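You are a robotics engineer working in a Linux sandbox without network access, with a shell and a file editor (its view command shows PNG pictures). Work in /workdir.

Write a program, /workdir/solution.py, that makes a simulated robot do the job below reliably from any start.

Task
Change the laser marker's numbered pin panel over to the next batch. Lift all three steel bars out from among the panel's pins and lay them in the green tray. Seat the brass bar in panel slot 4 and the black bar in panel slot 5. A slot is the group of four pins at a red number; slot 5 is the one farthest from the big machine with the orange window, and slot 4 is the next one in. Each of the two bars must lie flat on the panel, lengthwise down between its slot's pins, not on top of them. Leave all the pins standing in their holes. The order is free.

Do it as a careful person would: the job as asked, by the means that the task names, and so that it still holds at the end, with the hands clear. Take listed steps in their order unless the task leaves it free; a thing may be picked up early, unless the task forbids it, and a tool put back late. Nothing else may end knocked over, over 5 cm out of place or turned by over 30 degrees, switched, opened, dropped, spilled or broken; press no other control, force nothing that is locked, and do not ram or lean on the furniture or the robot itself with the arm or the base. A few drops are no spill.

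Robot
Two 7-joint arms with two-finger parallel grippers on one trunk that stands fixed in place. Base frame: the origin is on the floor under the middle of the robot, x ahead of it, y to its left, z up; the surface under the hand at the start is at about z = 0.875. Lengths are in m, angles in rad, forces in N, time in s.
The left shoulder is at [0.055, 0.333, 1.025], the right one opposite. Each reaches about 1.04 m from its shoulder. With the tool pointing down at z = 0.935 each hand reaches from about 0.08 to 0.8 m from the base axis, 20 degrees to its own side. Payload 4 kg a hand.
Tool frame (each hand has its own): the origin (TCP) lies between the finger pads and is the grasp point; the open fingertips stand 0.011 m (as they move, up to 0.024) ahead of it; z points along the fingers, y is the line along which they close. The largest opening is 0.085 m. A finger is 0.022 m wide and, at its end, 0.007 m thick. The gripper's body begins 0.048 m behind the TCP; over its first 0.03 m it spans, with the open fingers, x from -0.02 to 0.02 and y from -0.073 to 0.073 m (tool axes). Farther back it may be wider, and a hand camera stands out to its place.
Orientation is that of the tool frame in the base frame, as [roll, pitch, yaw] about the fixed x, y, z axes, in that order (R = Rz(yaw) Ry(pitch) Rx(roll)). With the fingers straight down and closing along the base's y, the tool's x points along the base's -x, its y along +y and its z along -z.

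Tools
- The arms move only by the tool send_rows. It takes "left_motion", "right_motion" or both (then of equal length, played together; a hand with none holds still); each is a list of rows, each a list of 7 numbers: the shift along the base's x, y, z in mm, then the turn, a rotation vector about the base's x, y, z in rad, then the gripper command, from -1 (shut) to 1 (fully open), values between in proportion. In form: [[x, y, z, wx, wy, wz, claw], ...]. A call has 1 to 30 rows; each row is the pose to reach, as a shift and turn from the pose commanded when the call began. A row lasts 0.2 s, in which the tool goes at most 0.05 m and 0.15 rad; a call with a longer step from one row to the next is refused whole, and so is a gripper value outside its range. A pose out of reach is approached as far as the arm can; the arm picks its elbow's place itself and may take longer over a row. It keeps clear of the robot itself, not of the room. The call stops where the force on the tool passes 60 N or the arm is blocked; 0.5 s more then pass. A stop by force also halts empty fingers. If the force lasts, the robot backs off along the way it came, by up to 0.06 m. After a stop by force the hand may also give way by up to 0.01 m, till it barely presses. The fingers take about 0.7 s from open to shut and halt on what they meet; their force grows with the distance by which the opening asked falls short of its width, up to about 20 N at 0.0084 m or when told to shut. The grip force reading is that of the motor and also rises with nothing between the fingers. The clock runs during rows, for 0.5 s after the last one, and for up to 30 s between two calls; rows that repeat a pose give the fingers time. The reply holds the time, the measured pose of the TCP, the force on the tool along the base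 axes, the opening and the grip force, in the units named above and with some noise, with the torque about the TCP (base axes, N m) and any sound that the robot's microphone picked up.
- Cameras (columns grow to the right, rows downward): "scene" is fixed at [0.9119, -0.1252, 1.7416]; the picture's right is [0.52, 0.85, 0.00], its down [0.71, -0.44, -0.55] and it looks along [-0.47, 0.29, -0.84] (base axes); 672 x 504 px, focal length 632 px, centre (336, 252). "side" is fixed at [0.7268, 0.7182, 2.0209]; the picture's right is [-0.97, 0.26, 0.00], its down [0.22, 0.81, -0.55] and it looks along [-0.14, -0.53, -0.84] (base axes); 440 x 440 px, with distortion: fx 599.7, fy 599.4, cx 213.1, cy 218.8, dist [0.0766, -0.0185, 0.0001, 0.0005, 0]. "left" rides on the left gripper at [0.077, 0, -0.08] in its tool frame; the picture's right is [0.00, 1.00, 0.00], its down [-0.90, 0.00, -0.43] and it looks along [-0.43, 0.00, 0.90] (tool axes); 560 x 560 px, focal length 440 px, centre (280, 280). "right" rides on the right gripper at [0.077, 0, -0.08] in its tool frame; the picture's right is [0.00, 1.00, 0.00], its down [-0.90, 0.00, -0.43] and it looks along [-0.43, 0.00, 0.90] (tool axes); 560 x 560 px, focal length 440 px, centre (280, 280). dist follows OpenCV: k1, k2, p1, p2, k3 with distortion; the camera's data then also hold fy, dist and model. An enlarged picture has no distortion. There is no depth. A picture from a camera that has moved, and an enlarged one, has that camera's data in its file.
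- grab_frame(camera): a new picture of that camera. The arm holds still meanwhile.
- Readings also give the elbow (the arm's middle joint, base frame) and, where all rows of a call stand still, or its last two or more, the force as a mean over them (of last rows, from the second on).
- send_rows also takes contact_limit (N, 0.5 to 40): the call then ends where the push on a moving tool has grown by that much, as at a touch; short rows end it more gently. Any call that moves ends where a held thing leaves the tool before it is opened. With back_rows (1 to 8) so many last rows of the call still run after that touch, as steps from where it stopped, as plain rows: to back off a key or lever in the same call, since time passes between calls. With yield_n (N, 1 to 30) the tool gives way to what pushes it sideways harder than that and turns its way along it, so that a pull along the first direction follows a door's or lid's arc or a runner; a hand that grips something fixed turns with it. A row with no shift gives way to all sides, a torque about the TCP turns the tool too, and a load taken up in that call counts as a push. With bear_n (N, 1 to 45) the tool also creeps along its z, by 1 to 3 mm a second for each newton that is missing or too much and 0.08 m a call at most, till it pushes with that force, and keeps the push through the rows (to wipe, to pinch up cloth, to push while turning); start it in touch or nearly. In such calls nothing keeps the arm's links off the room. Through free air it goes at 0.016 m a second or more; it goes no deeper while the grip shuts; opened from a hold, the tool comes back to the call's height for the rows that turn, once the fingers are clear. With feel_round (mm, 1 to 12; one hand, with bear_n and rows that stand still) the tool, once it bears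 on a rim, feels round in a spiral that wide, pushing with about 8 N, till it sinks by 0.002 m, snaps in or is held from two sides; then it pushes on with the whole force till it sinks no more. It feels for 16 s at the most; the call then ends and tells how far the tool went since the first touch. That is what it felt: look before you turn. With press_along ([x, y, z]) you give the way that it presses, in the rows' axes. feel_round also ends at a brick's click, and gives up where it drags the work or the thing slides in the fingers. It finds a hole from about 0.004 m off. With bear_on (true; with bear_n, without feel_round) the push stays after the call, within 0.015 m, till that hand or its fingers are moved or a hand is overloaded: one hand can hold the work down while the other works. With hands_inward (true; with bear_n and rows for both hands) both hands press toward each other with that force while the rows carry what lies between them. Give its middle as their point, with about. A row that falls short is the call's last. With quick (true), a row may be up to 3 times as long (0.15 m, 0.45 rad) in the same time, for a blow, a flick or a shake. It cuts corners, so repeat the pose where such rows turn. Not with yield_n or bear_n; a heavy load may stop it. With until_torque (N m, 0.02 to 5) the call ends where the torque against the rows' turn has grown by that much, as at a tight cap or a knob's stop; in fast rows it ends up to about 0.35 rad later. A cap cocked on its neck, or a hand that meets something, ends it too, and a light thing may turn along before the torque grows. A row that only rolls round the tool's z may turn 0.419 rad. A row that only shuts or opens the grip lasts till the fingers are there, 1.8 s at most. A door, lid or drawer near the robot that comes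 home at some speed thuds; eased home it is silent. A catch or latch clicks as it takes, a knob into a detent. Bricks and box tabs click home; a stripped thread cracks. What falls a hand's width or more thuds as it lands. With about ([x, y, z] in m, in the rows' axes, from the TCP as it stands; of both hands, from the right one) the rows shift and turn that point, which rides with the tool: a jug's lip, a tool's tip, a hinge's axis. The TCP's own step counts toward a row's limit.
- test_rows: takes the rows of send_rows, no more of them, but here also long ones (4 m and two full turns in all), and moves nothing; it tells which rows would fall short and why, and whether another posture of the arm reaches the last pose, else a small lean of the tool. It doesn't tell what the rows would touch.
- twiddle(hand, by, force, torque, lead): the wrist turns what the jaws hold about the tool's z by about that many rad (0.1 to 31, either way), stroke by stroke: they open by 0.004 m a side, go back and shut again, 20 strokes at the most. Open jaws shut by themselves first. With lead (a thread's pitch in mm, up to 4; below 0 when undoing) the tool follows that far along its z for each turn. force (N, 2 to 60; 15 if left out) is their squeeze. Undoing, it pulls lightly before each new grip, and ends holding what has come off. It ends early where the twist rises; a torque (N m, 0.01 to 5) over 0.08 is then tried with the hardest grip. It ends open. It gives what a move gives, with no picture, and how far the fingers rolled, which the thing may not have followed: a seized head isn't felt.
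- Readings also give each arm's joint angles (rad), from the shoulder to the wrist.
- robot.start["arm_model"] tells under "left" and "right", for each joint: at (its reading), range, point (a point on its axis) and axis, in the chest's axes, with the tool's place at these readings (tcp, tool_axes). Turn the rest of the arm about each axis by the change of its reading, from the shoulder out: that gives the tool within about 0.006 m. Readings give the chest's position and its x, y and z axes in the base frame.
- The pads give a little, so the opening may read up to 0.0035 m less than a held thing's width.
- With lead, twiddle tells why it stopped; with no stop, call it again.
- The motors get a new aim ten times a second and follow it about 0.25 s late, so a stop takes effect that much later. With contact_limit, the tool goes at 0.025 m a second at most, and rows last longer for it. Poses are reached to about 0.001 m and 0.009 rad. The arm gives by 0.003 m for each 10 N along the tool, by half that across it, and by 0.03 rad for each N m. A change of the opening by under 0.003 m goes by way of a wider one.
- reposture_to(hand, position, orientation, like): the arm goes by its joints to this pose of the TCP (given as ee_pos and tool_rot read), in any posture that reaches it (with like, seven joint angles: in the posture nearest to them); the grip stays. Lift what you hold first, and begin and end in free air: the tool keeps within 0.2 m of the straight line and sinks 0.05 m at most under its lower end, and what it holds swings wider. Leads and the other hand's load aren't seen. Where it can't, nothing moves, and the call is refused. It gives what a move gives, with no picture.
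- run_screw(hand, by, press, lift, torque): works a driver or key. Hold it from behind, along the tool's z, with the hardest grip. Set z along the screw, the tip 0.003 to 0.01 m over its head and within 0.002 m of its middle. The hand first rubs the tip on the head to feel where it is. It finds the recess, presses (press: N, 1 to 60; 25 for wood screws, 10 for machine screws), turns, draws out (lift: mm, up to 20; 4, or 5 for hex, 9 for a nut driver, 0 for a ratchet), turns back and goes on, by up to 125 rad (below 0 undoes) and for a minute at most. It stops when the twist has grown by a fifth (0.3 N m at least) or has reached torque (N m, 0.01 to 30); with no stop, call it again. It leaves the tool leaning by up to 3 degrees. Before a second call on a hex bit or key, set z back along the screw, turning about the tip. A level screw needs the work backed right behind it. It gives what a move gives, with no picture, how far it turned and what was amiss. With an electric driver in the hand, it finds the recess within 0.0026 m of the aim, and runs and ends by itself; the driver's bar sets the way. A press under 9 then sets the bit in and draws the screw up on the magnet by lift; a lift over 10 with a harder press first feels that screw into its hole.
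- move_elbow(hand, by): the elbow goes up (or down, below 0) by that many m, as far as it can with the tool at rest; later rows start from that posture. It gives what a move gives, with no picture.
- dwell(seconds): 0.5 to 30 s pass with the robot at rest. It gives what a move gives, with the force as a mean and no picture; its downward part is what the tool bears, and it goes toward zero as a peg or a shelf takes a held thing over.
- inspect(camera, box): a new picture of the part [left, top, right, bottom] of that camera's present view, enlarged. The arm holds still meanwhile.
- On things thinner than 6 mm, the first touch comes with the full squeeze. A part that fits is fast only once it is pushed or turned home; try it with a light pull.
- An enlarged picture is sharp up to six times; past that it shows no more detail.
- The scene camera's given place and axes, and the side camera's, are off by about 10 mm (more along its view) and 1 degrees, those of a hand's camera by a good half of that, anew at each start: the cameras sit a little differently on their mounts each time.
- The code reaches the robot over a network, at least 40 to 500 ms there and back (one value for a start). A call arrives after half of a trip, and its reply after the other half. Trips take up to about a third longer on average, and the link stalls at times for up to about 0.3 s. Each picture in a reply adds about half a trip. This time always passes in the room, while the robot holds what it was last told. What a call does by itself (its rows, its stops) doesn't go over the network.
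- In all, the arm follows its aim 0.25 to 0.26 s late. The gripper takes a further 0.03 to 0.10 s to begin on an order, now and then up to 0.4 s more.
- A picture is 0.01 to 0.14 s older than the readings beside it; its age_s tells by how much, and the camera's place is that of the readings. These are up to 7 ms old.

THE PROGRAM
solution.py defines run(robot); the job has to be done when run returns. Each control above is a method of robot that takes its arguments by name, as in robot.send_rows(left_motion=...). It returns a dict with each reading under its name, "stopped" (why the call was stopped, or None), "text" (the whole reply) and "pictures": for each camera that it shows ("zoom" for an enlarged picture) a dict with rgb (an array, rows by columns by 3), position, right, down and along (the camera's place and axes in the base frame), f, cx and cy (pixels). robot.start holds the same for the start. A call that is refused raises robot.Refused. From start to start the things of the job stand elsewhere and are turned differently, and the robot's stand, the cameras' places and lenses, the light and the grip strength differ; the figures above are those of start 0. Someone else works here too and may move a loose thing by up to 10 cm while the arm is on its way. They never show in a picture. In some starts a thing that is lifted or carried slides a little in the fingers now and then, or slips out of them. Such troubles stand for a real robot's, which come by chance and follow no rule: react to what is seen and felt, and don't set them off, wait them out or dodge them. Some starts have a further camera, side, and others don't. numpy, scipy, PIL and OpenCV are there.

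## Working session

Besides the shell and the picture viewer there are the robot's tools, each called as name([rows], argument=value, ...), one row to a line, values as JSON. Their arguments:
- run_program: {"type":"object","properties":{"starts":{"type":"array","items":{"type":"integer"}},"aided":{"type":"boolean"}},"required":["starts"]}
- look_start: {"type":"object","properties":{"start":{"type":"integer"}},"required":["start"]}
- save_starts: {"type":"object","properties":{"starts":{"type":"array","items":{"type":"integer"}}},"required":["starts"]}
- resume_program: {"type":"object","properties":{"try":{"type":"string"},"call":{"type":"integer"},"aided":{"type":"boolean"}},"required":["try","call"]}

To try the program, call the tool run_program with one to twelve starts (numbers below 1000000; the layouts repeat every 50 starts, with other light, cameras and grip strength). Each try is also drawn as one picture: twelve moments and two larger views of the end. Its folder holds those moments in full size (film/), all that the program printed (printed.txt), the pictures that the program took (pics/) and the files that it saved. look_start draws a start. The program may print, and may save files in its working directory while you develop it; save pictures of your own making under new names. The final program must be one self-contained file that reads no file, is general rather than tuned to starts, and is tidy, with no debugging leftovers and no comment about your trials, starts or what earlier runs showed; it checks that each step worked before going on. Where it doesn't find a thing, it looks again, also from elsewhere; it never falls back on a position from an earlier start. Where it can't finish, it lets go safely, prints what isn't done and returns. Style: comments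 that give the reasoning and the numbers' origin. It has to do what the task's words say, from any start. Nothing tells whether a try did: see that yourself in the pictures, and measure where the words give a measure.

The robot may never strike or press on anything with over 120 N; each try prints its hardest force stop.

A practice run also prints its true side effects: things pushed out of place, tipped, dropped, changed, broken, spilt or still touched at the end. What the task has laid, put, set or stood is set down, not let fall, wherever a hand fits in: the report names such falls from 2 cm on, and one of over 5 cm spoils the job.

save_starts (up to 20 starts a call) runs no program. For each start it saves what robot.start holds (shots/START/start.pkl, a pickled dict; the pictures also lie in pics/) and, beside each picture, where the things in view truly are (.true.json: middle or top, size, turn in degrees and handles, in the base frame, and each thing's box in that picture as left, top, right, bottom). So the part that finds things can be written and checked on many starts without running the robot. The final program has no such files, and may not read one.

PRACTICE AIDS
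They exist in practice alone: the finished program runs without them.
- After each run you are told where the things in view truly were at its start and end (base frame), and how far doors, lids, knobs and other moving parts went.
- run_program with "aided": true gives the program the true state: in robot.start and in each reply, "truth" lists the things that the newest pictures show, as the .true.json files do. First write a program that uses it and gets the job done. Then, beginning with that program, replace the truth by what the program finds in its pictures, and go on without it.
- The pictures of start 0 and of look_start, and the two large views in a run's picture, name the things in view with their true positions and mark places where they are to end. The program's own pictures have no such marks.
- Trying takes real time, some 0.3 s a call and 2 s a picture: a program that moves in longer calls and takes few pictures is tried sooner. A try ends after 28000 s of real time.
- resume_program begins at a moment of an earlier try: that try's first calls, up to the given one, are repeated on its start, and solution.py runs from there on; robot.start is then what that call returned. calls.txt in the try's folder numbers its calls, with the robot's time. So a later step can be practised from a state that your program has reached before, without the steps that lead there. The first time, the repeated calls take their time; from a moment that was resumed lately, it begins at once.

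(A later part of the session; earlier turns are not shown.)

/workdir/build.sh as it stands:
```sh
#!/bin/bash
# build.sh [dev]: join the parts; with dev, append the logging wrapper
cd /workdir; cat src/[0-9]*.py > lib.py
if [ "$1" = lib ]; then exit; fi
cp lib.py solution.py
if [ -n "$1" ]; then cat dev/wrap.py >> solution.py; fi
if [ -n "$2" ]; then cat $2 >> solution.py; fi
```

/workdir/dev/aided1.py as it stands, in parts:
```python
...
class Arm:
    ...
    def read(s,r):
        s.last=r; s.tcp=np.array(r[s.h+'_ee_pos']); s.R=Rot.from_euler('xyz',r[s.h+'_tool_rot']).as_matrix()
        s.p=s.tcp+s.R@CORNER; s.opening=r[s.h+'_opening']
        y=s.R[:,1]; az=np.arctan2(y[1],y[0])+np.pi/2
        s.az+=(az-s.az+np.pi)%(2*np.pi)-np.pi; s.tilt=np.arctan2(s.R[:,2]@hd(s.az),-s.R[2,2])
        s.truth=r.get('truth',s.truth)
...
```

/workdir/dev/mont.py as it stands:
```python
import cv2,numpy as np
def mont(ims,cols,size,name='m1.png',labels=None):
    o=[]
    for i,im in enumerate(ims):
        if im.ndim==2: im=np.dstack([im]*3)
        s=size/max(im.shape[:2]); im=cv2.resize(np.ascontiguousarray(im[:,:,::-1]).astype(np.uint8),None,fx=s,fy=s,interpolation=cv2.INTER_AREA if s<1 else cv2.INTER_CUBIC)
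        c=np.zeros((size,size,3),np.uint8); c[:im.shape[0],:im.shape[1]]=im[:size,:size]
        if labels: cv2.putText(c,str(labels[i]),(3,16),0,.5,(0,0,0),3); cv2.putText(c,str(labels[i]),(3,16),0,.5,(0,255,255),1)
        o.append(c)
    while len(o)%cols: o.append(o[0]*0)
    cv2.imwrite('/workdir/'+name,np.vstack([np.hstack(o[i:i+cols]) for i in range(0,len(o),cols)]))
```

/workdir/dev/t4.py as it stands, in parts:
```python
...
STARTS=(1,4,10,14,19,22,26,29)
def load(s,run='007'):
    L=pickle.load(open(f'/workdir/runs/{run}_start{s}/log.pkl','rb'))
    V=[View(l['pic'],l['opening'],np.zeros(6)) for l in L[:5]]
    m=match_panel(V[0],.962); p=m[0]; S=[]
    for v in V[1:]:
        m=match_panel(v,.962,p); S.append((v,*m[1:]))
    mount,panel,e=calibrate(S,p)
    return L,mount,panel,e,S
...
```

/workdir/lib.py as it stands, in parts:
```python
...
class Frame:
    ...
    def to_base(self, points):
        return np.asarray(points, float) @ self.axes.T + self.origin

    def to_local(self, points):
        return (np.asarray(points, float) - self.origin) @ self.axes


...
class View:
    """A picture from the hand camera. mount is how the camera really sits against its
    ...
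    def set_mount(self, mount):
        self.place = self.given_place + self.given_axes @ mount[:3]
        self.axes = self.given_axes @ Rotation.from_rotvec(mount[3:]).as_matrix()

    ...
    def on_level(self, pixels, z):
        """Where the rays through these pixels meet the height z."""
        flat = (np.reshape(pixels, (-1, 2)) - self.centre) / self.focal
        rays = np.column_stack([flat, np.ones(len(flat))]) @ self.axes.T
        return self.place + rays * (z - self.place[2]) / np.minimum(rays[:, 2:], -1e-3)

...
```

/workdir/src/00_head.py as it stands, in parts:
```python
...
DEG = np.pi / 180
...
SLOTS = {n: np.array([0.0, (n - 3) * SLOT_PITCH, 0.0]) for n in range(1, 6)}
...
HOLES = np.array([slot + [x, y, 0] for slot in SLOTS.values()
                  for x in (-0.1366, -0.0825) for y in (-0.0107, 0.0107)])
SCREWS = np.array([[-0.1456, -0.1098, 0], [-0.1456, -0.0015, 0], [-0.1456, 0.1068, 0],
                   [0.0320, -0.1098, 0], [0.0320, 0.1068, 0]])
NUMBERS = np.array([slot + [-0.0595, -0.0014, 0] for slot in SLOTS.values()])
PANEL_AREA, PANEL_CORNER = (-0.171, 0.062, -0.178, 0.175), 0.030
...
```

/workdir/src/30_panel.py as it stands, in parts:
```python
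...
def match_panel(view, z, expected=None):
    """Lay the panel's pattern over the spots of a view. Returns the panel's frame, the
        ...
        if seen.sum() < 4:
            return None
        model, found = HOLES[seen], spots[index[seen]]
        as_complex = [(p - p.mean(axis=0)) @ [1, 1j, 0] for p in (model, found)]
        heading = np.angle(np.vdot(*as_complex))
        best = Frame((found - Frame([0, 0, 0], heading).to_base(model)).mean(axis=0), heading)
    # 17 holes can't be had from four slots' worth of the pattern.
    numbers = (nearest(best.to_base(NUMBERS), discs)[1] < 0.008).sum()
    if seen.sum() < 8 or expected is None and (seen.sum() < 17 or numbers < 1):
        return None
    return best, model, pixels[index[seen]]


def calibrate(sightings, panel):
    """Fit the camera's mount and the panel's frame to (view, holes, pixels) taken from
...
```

View /workdir/m1.png

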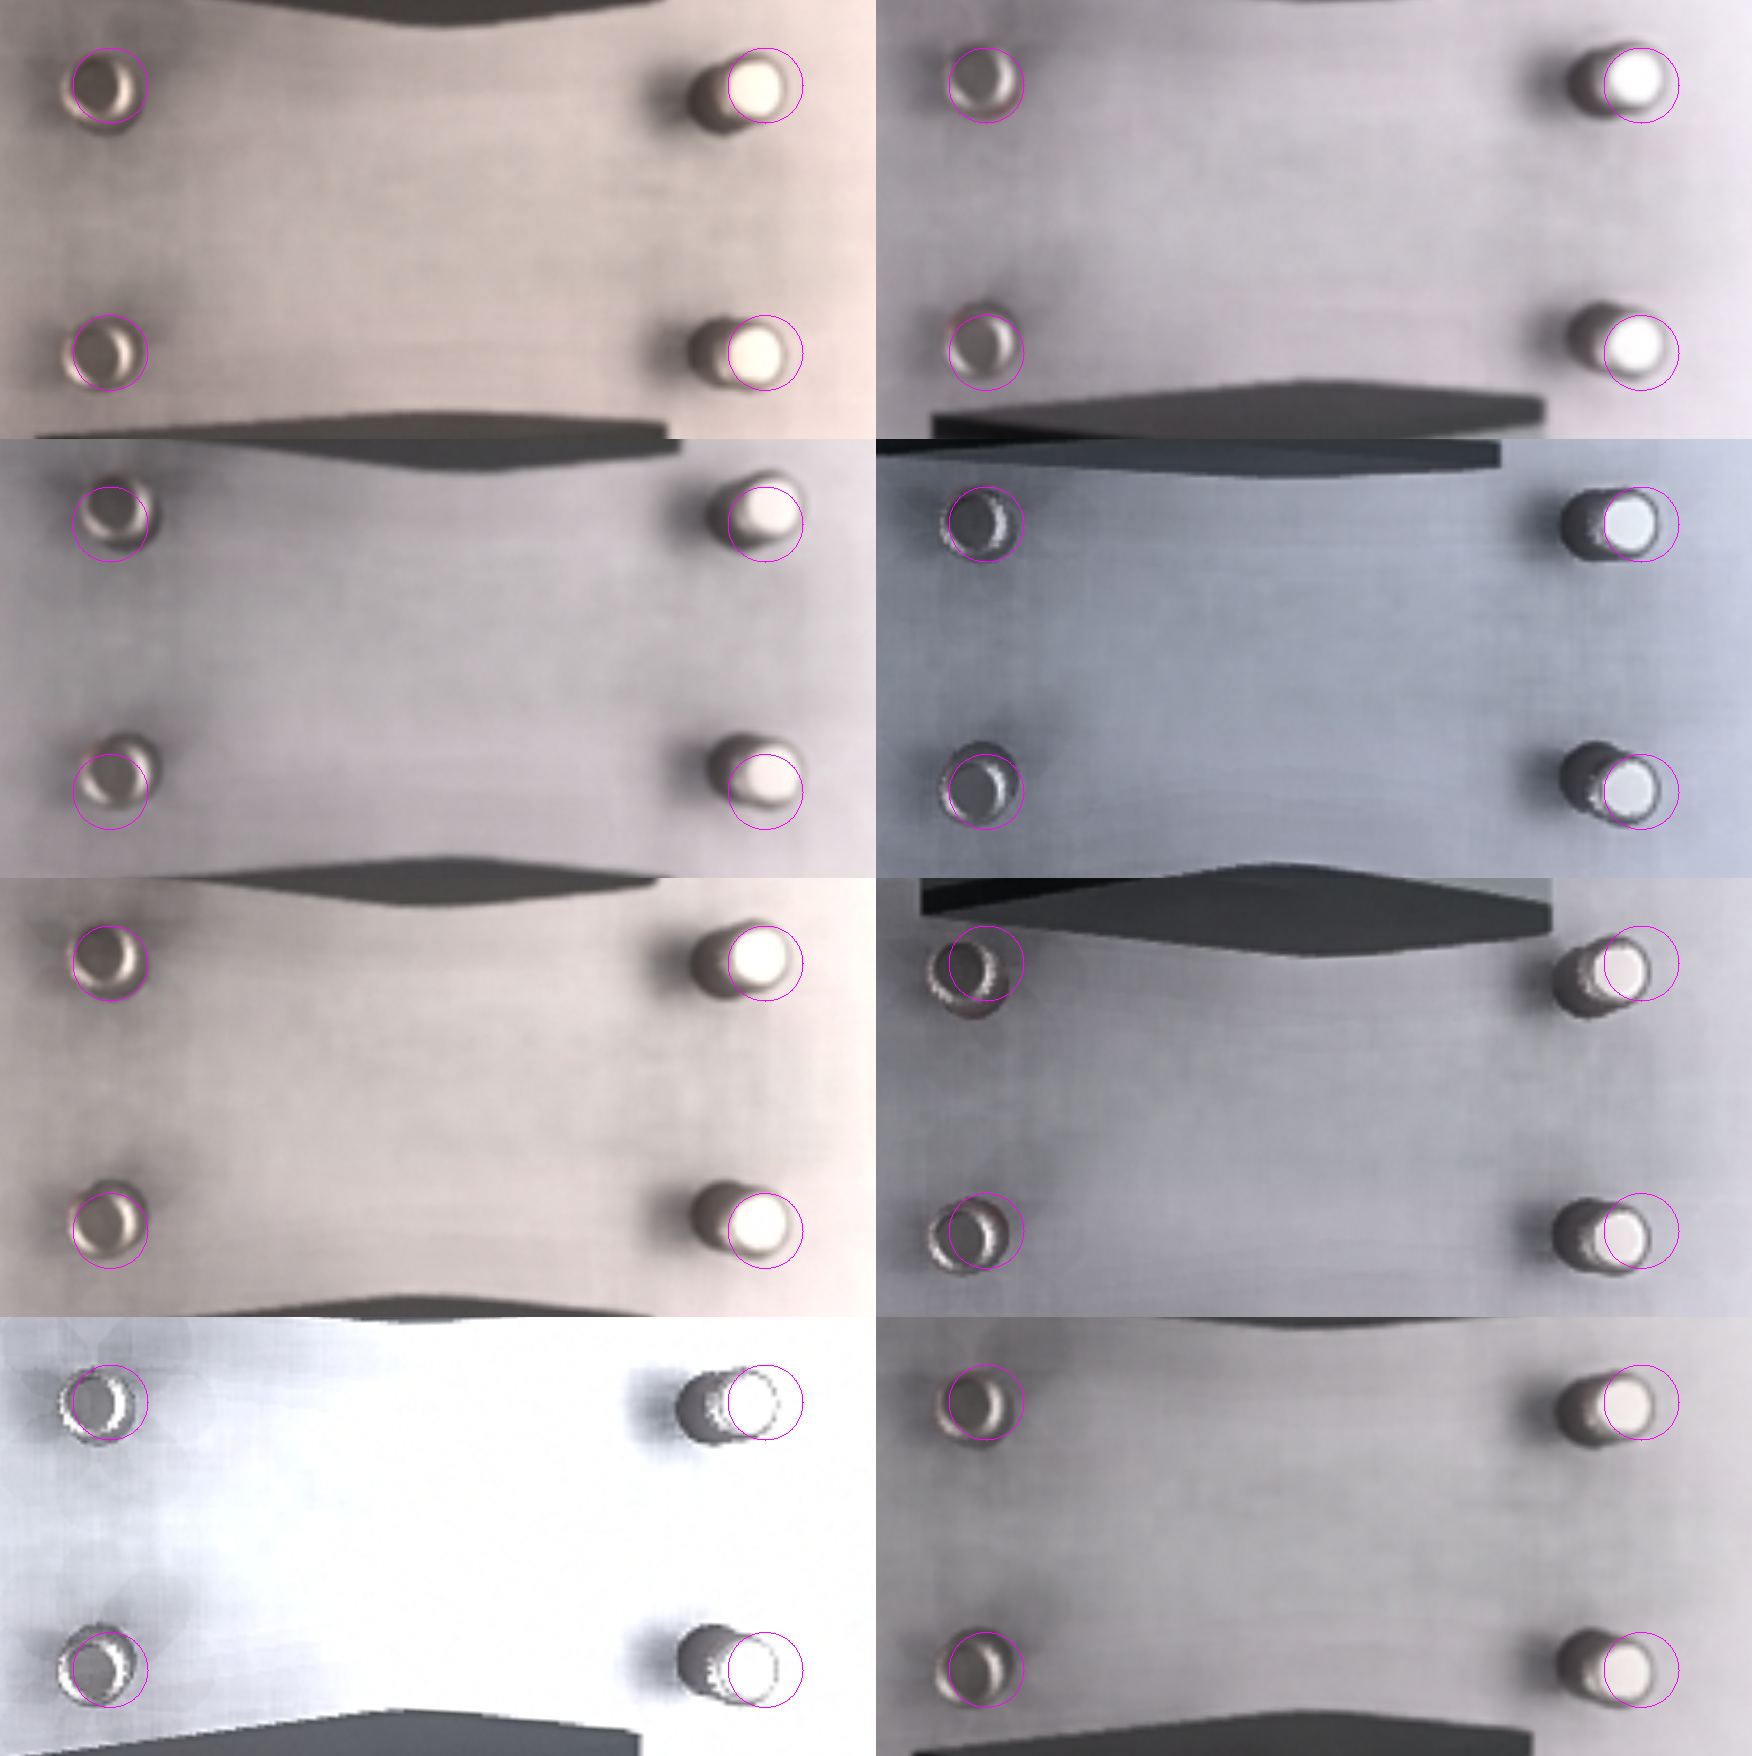

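```bash
cd /workdir && sed -i 's/if seen.sum() < 8 or expected is None and (seen.sum() < 17 or numbers < 1):/if numbers < 1 or seen.sum() < (17 if expected is None else 6):/' src/30_panel.py && ./build.sh lib && cat > dev/t5.py <<'E'
from t4 import *
for s in STARTS:
    L,mount,panel,e,S=load(s)
    A={}
    for i in range(9):
        v=View(L[i]['pic'],L[i]['opening'],mount); m=match_panel(v,panel.origin[2],panel)
        if m: A[i]=(v,*m[1:])
    print(s,{i:len(a[1]) for i,a in A.items()})
    for sub in ([1,2,3,4],[0,1,2,3,4],list(A)):
        m2,p2,e2=calibrate([A[i] for i in sub],panel)
        res=[]
        for i in sub:
            v=A[i][0]; v.set_mount(m2); res.append(np.round((p2.to_local(v.on_level(A[i][2],p2.origin[2]))-A[i][1]).mean(0)[:2]*1000,1).tolist())
        print('   ',np.round(m2*1000,1),np.round(p2.origin,4),round(p2.heading/DEG,2),round(e2,2),np.round(panel.to_local(p2.to_base(SLOTS[5]))*1000-SLOTS[5]*1000,2), res if len(sub)>5 else '')
    print('   age',[l['pic'].get('age_s') for l in L[:5]])
E
cd dev && python3 t5.py
```

```text
1 {0: 20, 1: 16, 2: 17, 3: 12, 4: 20}
    [-5.9 -0.5 -0.2  2.7  1.   2.4] [0.7378 0.1629 0.9622] 44.94 0.06 [ 0.01 -0.02  0.05] 
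    [-5.7 -0.2 -0.4  4.2  0.4  0.8] [0.7377 0.163  0.9624] 45.04 0.08 [-0.24  0.13  0.24] 
    [-5.7 -0.2 -0.4  4.2  0.4  0.8] [0.7377 0.163  0.9624] 45.04 0.08 [-0.24  0.13  0.24] 
   age [0.036, 0.029, 0.035, 0.032, 0.014]
4 {0: 20, 1: 16, 2: 17, 3: 12, 4: 20}
    [ -0.6  -0.5 -11.3  -0.3   2.7  -0.4] [0.739  0.1621 0.962 ] 45.2 0.07 [ 0.   -0.01  0.01] 
    [ -1.   -0.7 -11.2  -1.4   3.9   3.5] [0.7392 0.1619 0.9619] 44.97 0.09 [ 0.52 -0.32 -0.14] 
    [ -1.   -0.7 -11.2  -1.4   3.9   3.5] [0.7392 0.1619 0.9619] 44.97 0.09 [ 0.52 -0.32 -0.14] 
   age [0.029, 0.046, 0.018, 0.021, 0.022]
10 {0: 20, 1: 16, 2: 16, 3: 12, 4: 20}
    [-0.6 -2.3  3.2 -9.6 -4.6  1.5] [0.7389 0.163  0.9617] 45.47 0.12 [-0.05 -0.    0.  ] 
    [-1.2 -2.   3.  -8.9 -2.6  7.6] [0.7392 0.1626 0.9618] 45.11 0.12 [ 0.72 -0.49  0.15] 
    [-1.2 -2.   3.  -8.9 -2.6  7.6] [0.7392 0.1626 0.9618] 45.11 0.12 [ 0.72 -0.49  0.15] 
   age [0.028, 0.038, 0.036, 0.043, 0.034]
14 {0: 20, 1: 15, 2: 18, 3: 12, 4: 20}
    [ 6.7 -0.9  0.2 -4.5  7.2 -3.7] [0.7727 0.1255 0.9622] 45.04 0.11 [-0.   -0.01  0.01] 
    [ 6.6 -1.2  0.4 -6.   7.3 -2.1] [0.7728 0.1254 0.962 ] 44.94 0.12 [ 0.22 -0.15 -0.18] 
    [ 6.6 -1.2  0.4 -6.   7.3 -2.1] [0.7728 0.1254 0.962 ] 44.94 0.12 [ 0.22 -0.15 -0.18] 
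   age [0.101, 0.102, 0.085, 0.097, 0.095]
19 {0: 20, 1: 16, 2: 16, 3: 12, 4: 20}
    [-0.6  1.1 11.4  5.3 -2.5 -8.2] [0.7373 0.1611 0.9619] 44.97 0.1 [ 0.24 -0.14  0.08] 
    [-0.7  1.3 11.3  6.1 -2.1 -6.7] [0.7374 0.161  0.962 ] 44.88 0.09 [ 0.43 -0.28  0.21] 
    [-0.7  1.3 11.3  6.1 -2.1 -6.7] [0.7374 0.161  0.962 ] 44.88 0.09 [ 0.43 -0.28  0.21] 
   age [0.106, 0.08, 0.104, 0.11, 0.093]
22 {0: 20, 1: 16, 2: 16, 3: 12, 4: 20}
    [-1.1 -0.2  1.4 -3.8 -2.5 -2.1] [0.7389 0.1629 0.9622] 44.71 0.1 [-0.01  0.   -0.  ] 
    [-0.9 -0.2  1.4 -3.8 -3.1 -4. ] [0.7388 0.1631 0.9622] 44.82 0.09 [-0.25  0.16 -0.02] 
    [-0.9 -0.2  1.4 -3.8 -3.1 -4. ] [0.7388 0.1631 0.9622] 44.82 0.09 [-0.25  0.16 -0.02] 
   age [0.047, 0.038, 0.024, 0.024, 0.044]
26 {0: 20, 1: 15, 2: 17, 3: 12, 4: 20}
    [  1.9   2.4   1.3   3.9   3.9 -11.4] [0.7378 0.2326 0.9628] 44.99 0.06 [-0.    0.   -0.01] 
    [ 1.7  2.3  1.4  3.4  4.7 -9.7] [0.7378 0.2324 0.9628] 44.88 0.07 [ 0.23 -0.14 -0.07] 
    [ 1.7  2.3  1.4  3.4  4.7 -9.7] [0.7378 0.2324 0.9628] 44.88 0.07 [ 0.23 -0.14 -0.07] 
   age [0.042, 0.018, 0.04, 0.025, 0.021]
29 {0: 19, 1: 16, 2: 16, 3: 12, 4: 20}
    [ 0.4  0.4 -2.6 -2.5 -0.5  0.7] [0.7385 0.1604 0.9622] 44.83 0.07 [-0.  0.  0.] 
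    [ 0.6  0.1 -2.4 -3.6 -1.1 -1.4] [0.7384 0.1605 0.962 ] 44.95 0.09 [-0.25  0.17 -0.17] 
    [ 0.6  0.1 -2.4 -3.6 -1.1 -1.4] [0.7384 0.1605 0.962 ] 44.95 0.09 [-0.25  0.17 -0.17] 
   age [0.017, 0.019, 0.042, 0.021, 0.036]
```

```bash
cd /workdir && python3 - <<'E'
s=open('src/00_head.py').read()
s=s.replace("for x in (-0.1366, -0.0825)","for x in (-0.1358, -0.0817)").replace("-0.1456","-0.1448").replace("[0.0320,","[0.0328,").replace("[-0.0595, -0.0014, 0]","[-0.0587, -0.0014, 0]")
open('src/00_head.py','w').write(s)
s=open('src/30_panel.py').read()
s=s.replace("(17 if expected is None else 6)","(17 if expected is None else 4)")
open('src/30_panel.py','w').write(s)
E
./build.sh lib; cat > dev/t6.py <<'E'
from t4 import *
ims=[];lab=[]
for s in (1,14,22,26):
    L,mount,panel,e,S=load(s)
    for i in (5,6,7,8):
        ims.append(L[i]['pic']['rgb']); lab.append(f'{s} {i}')
mont(ims,4,420,labels=lab)
E
cd dev; python3 t6.py
```

```text
(no output)
```

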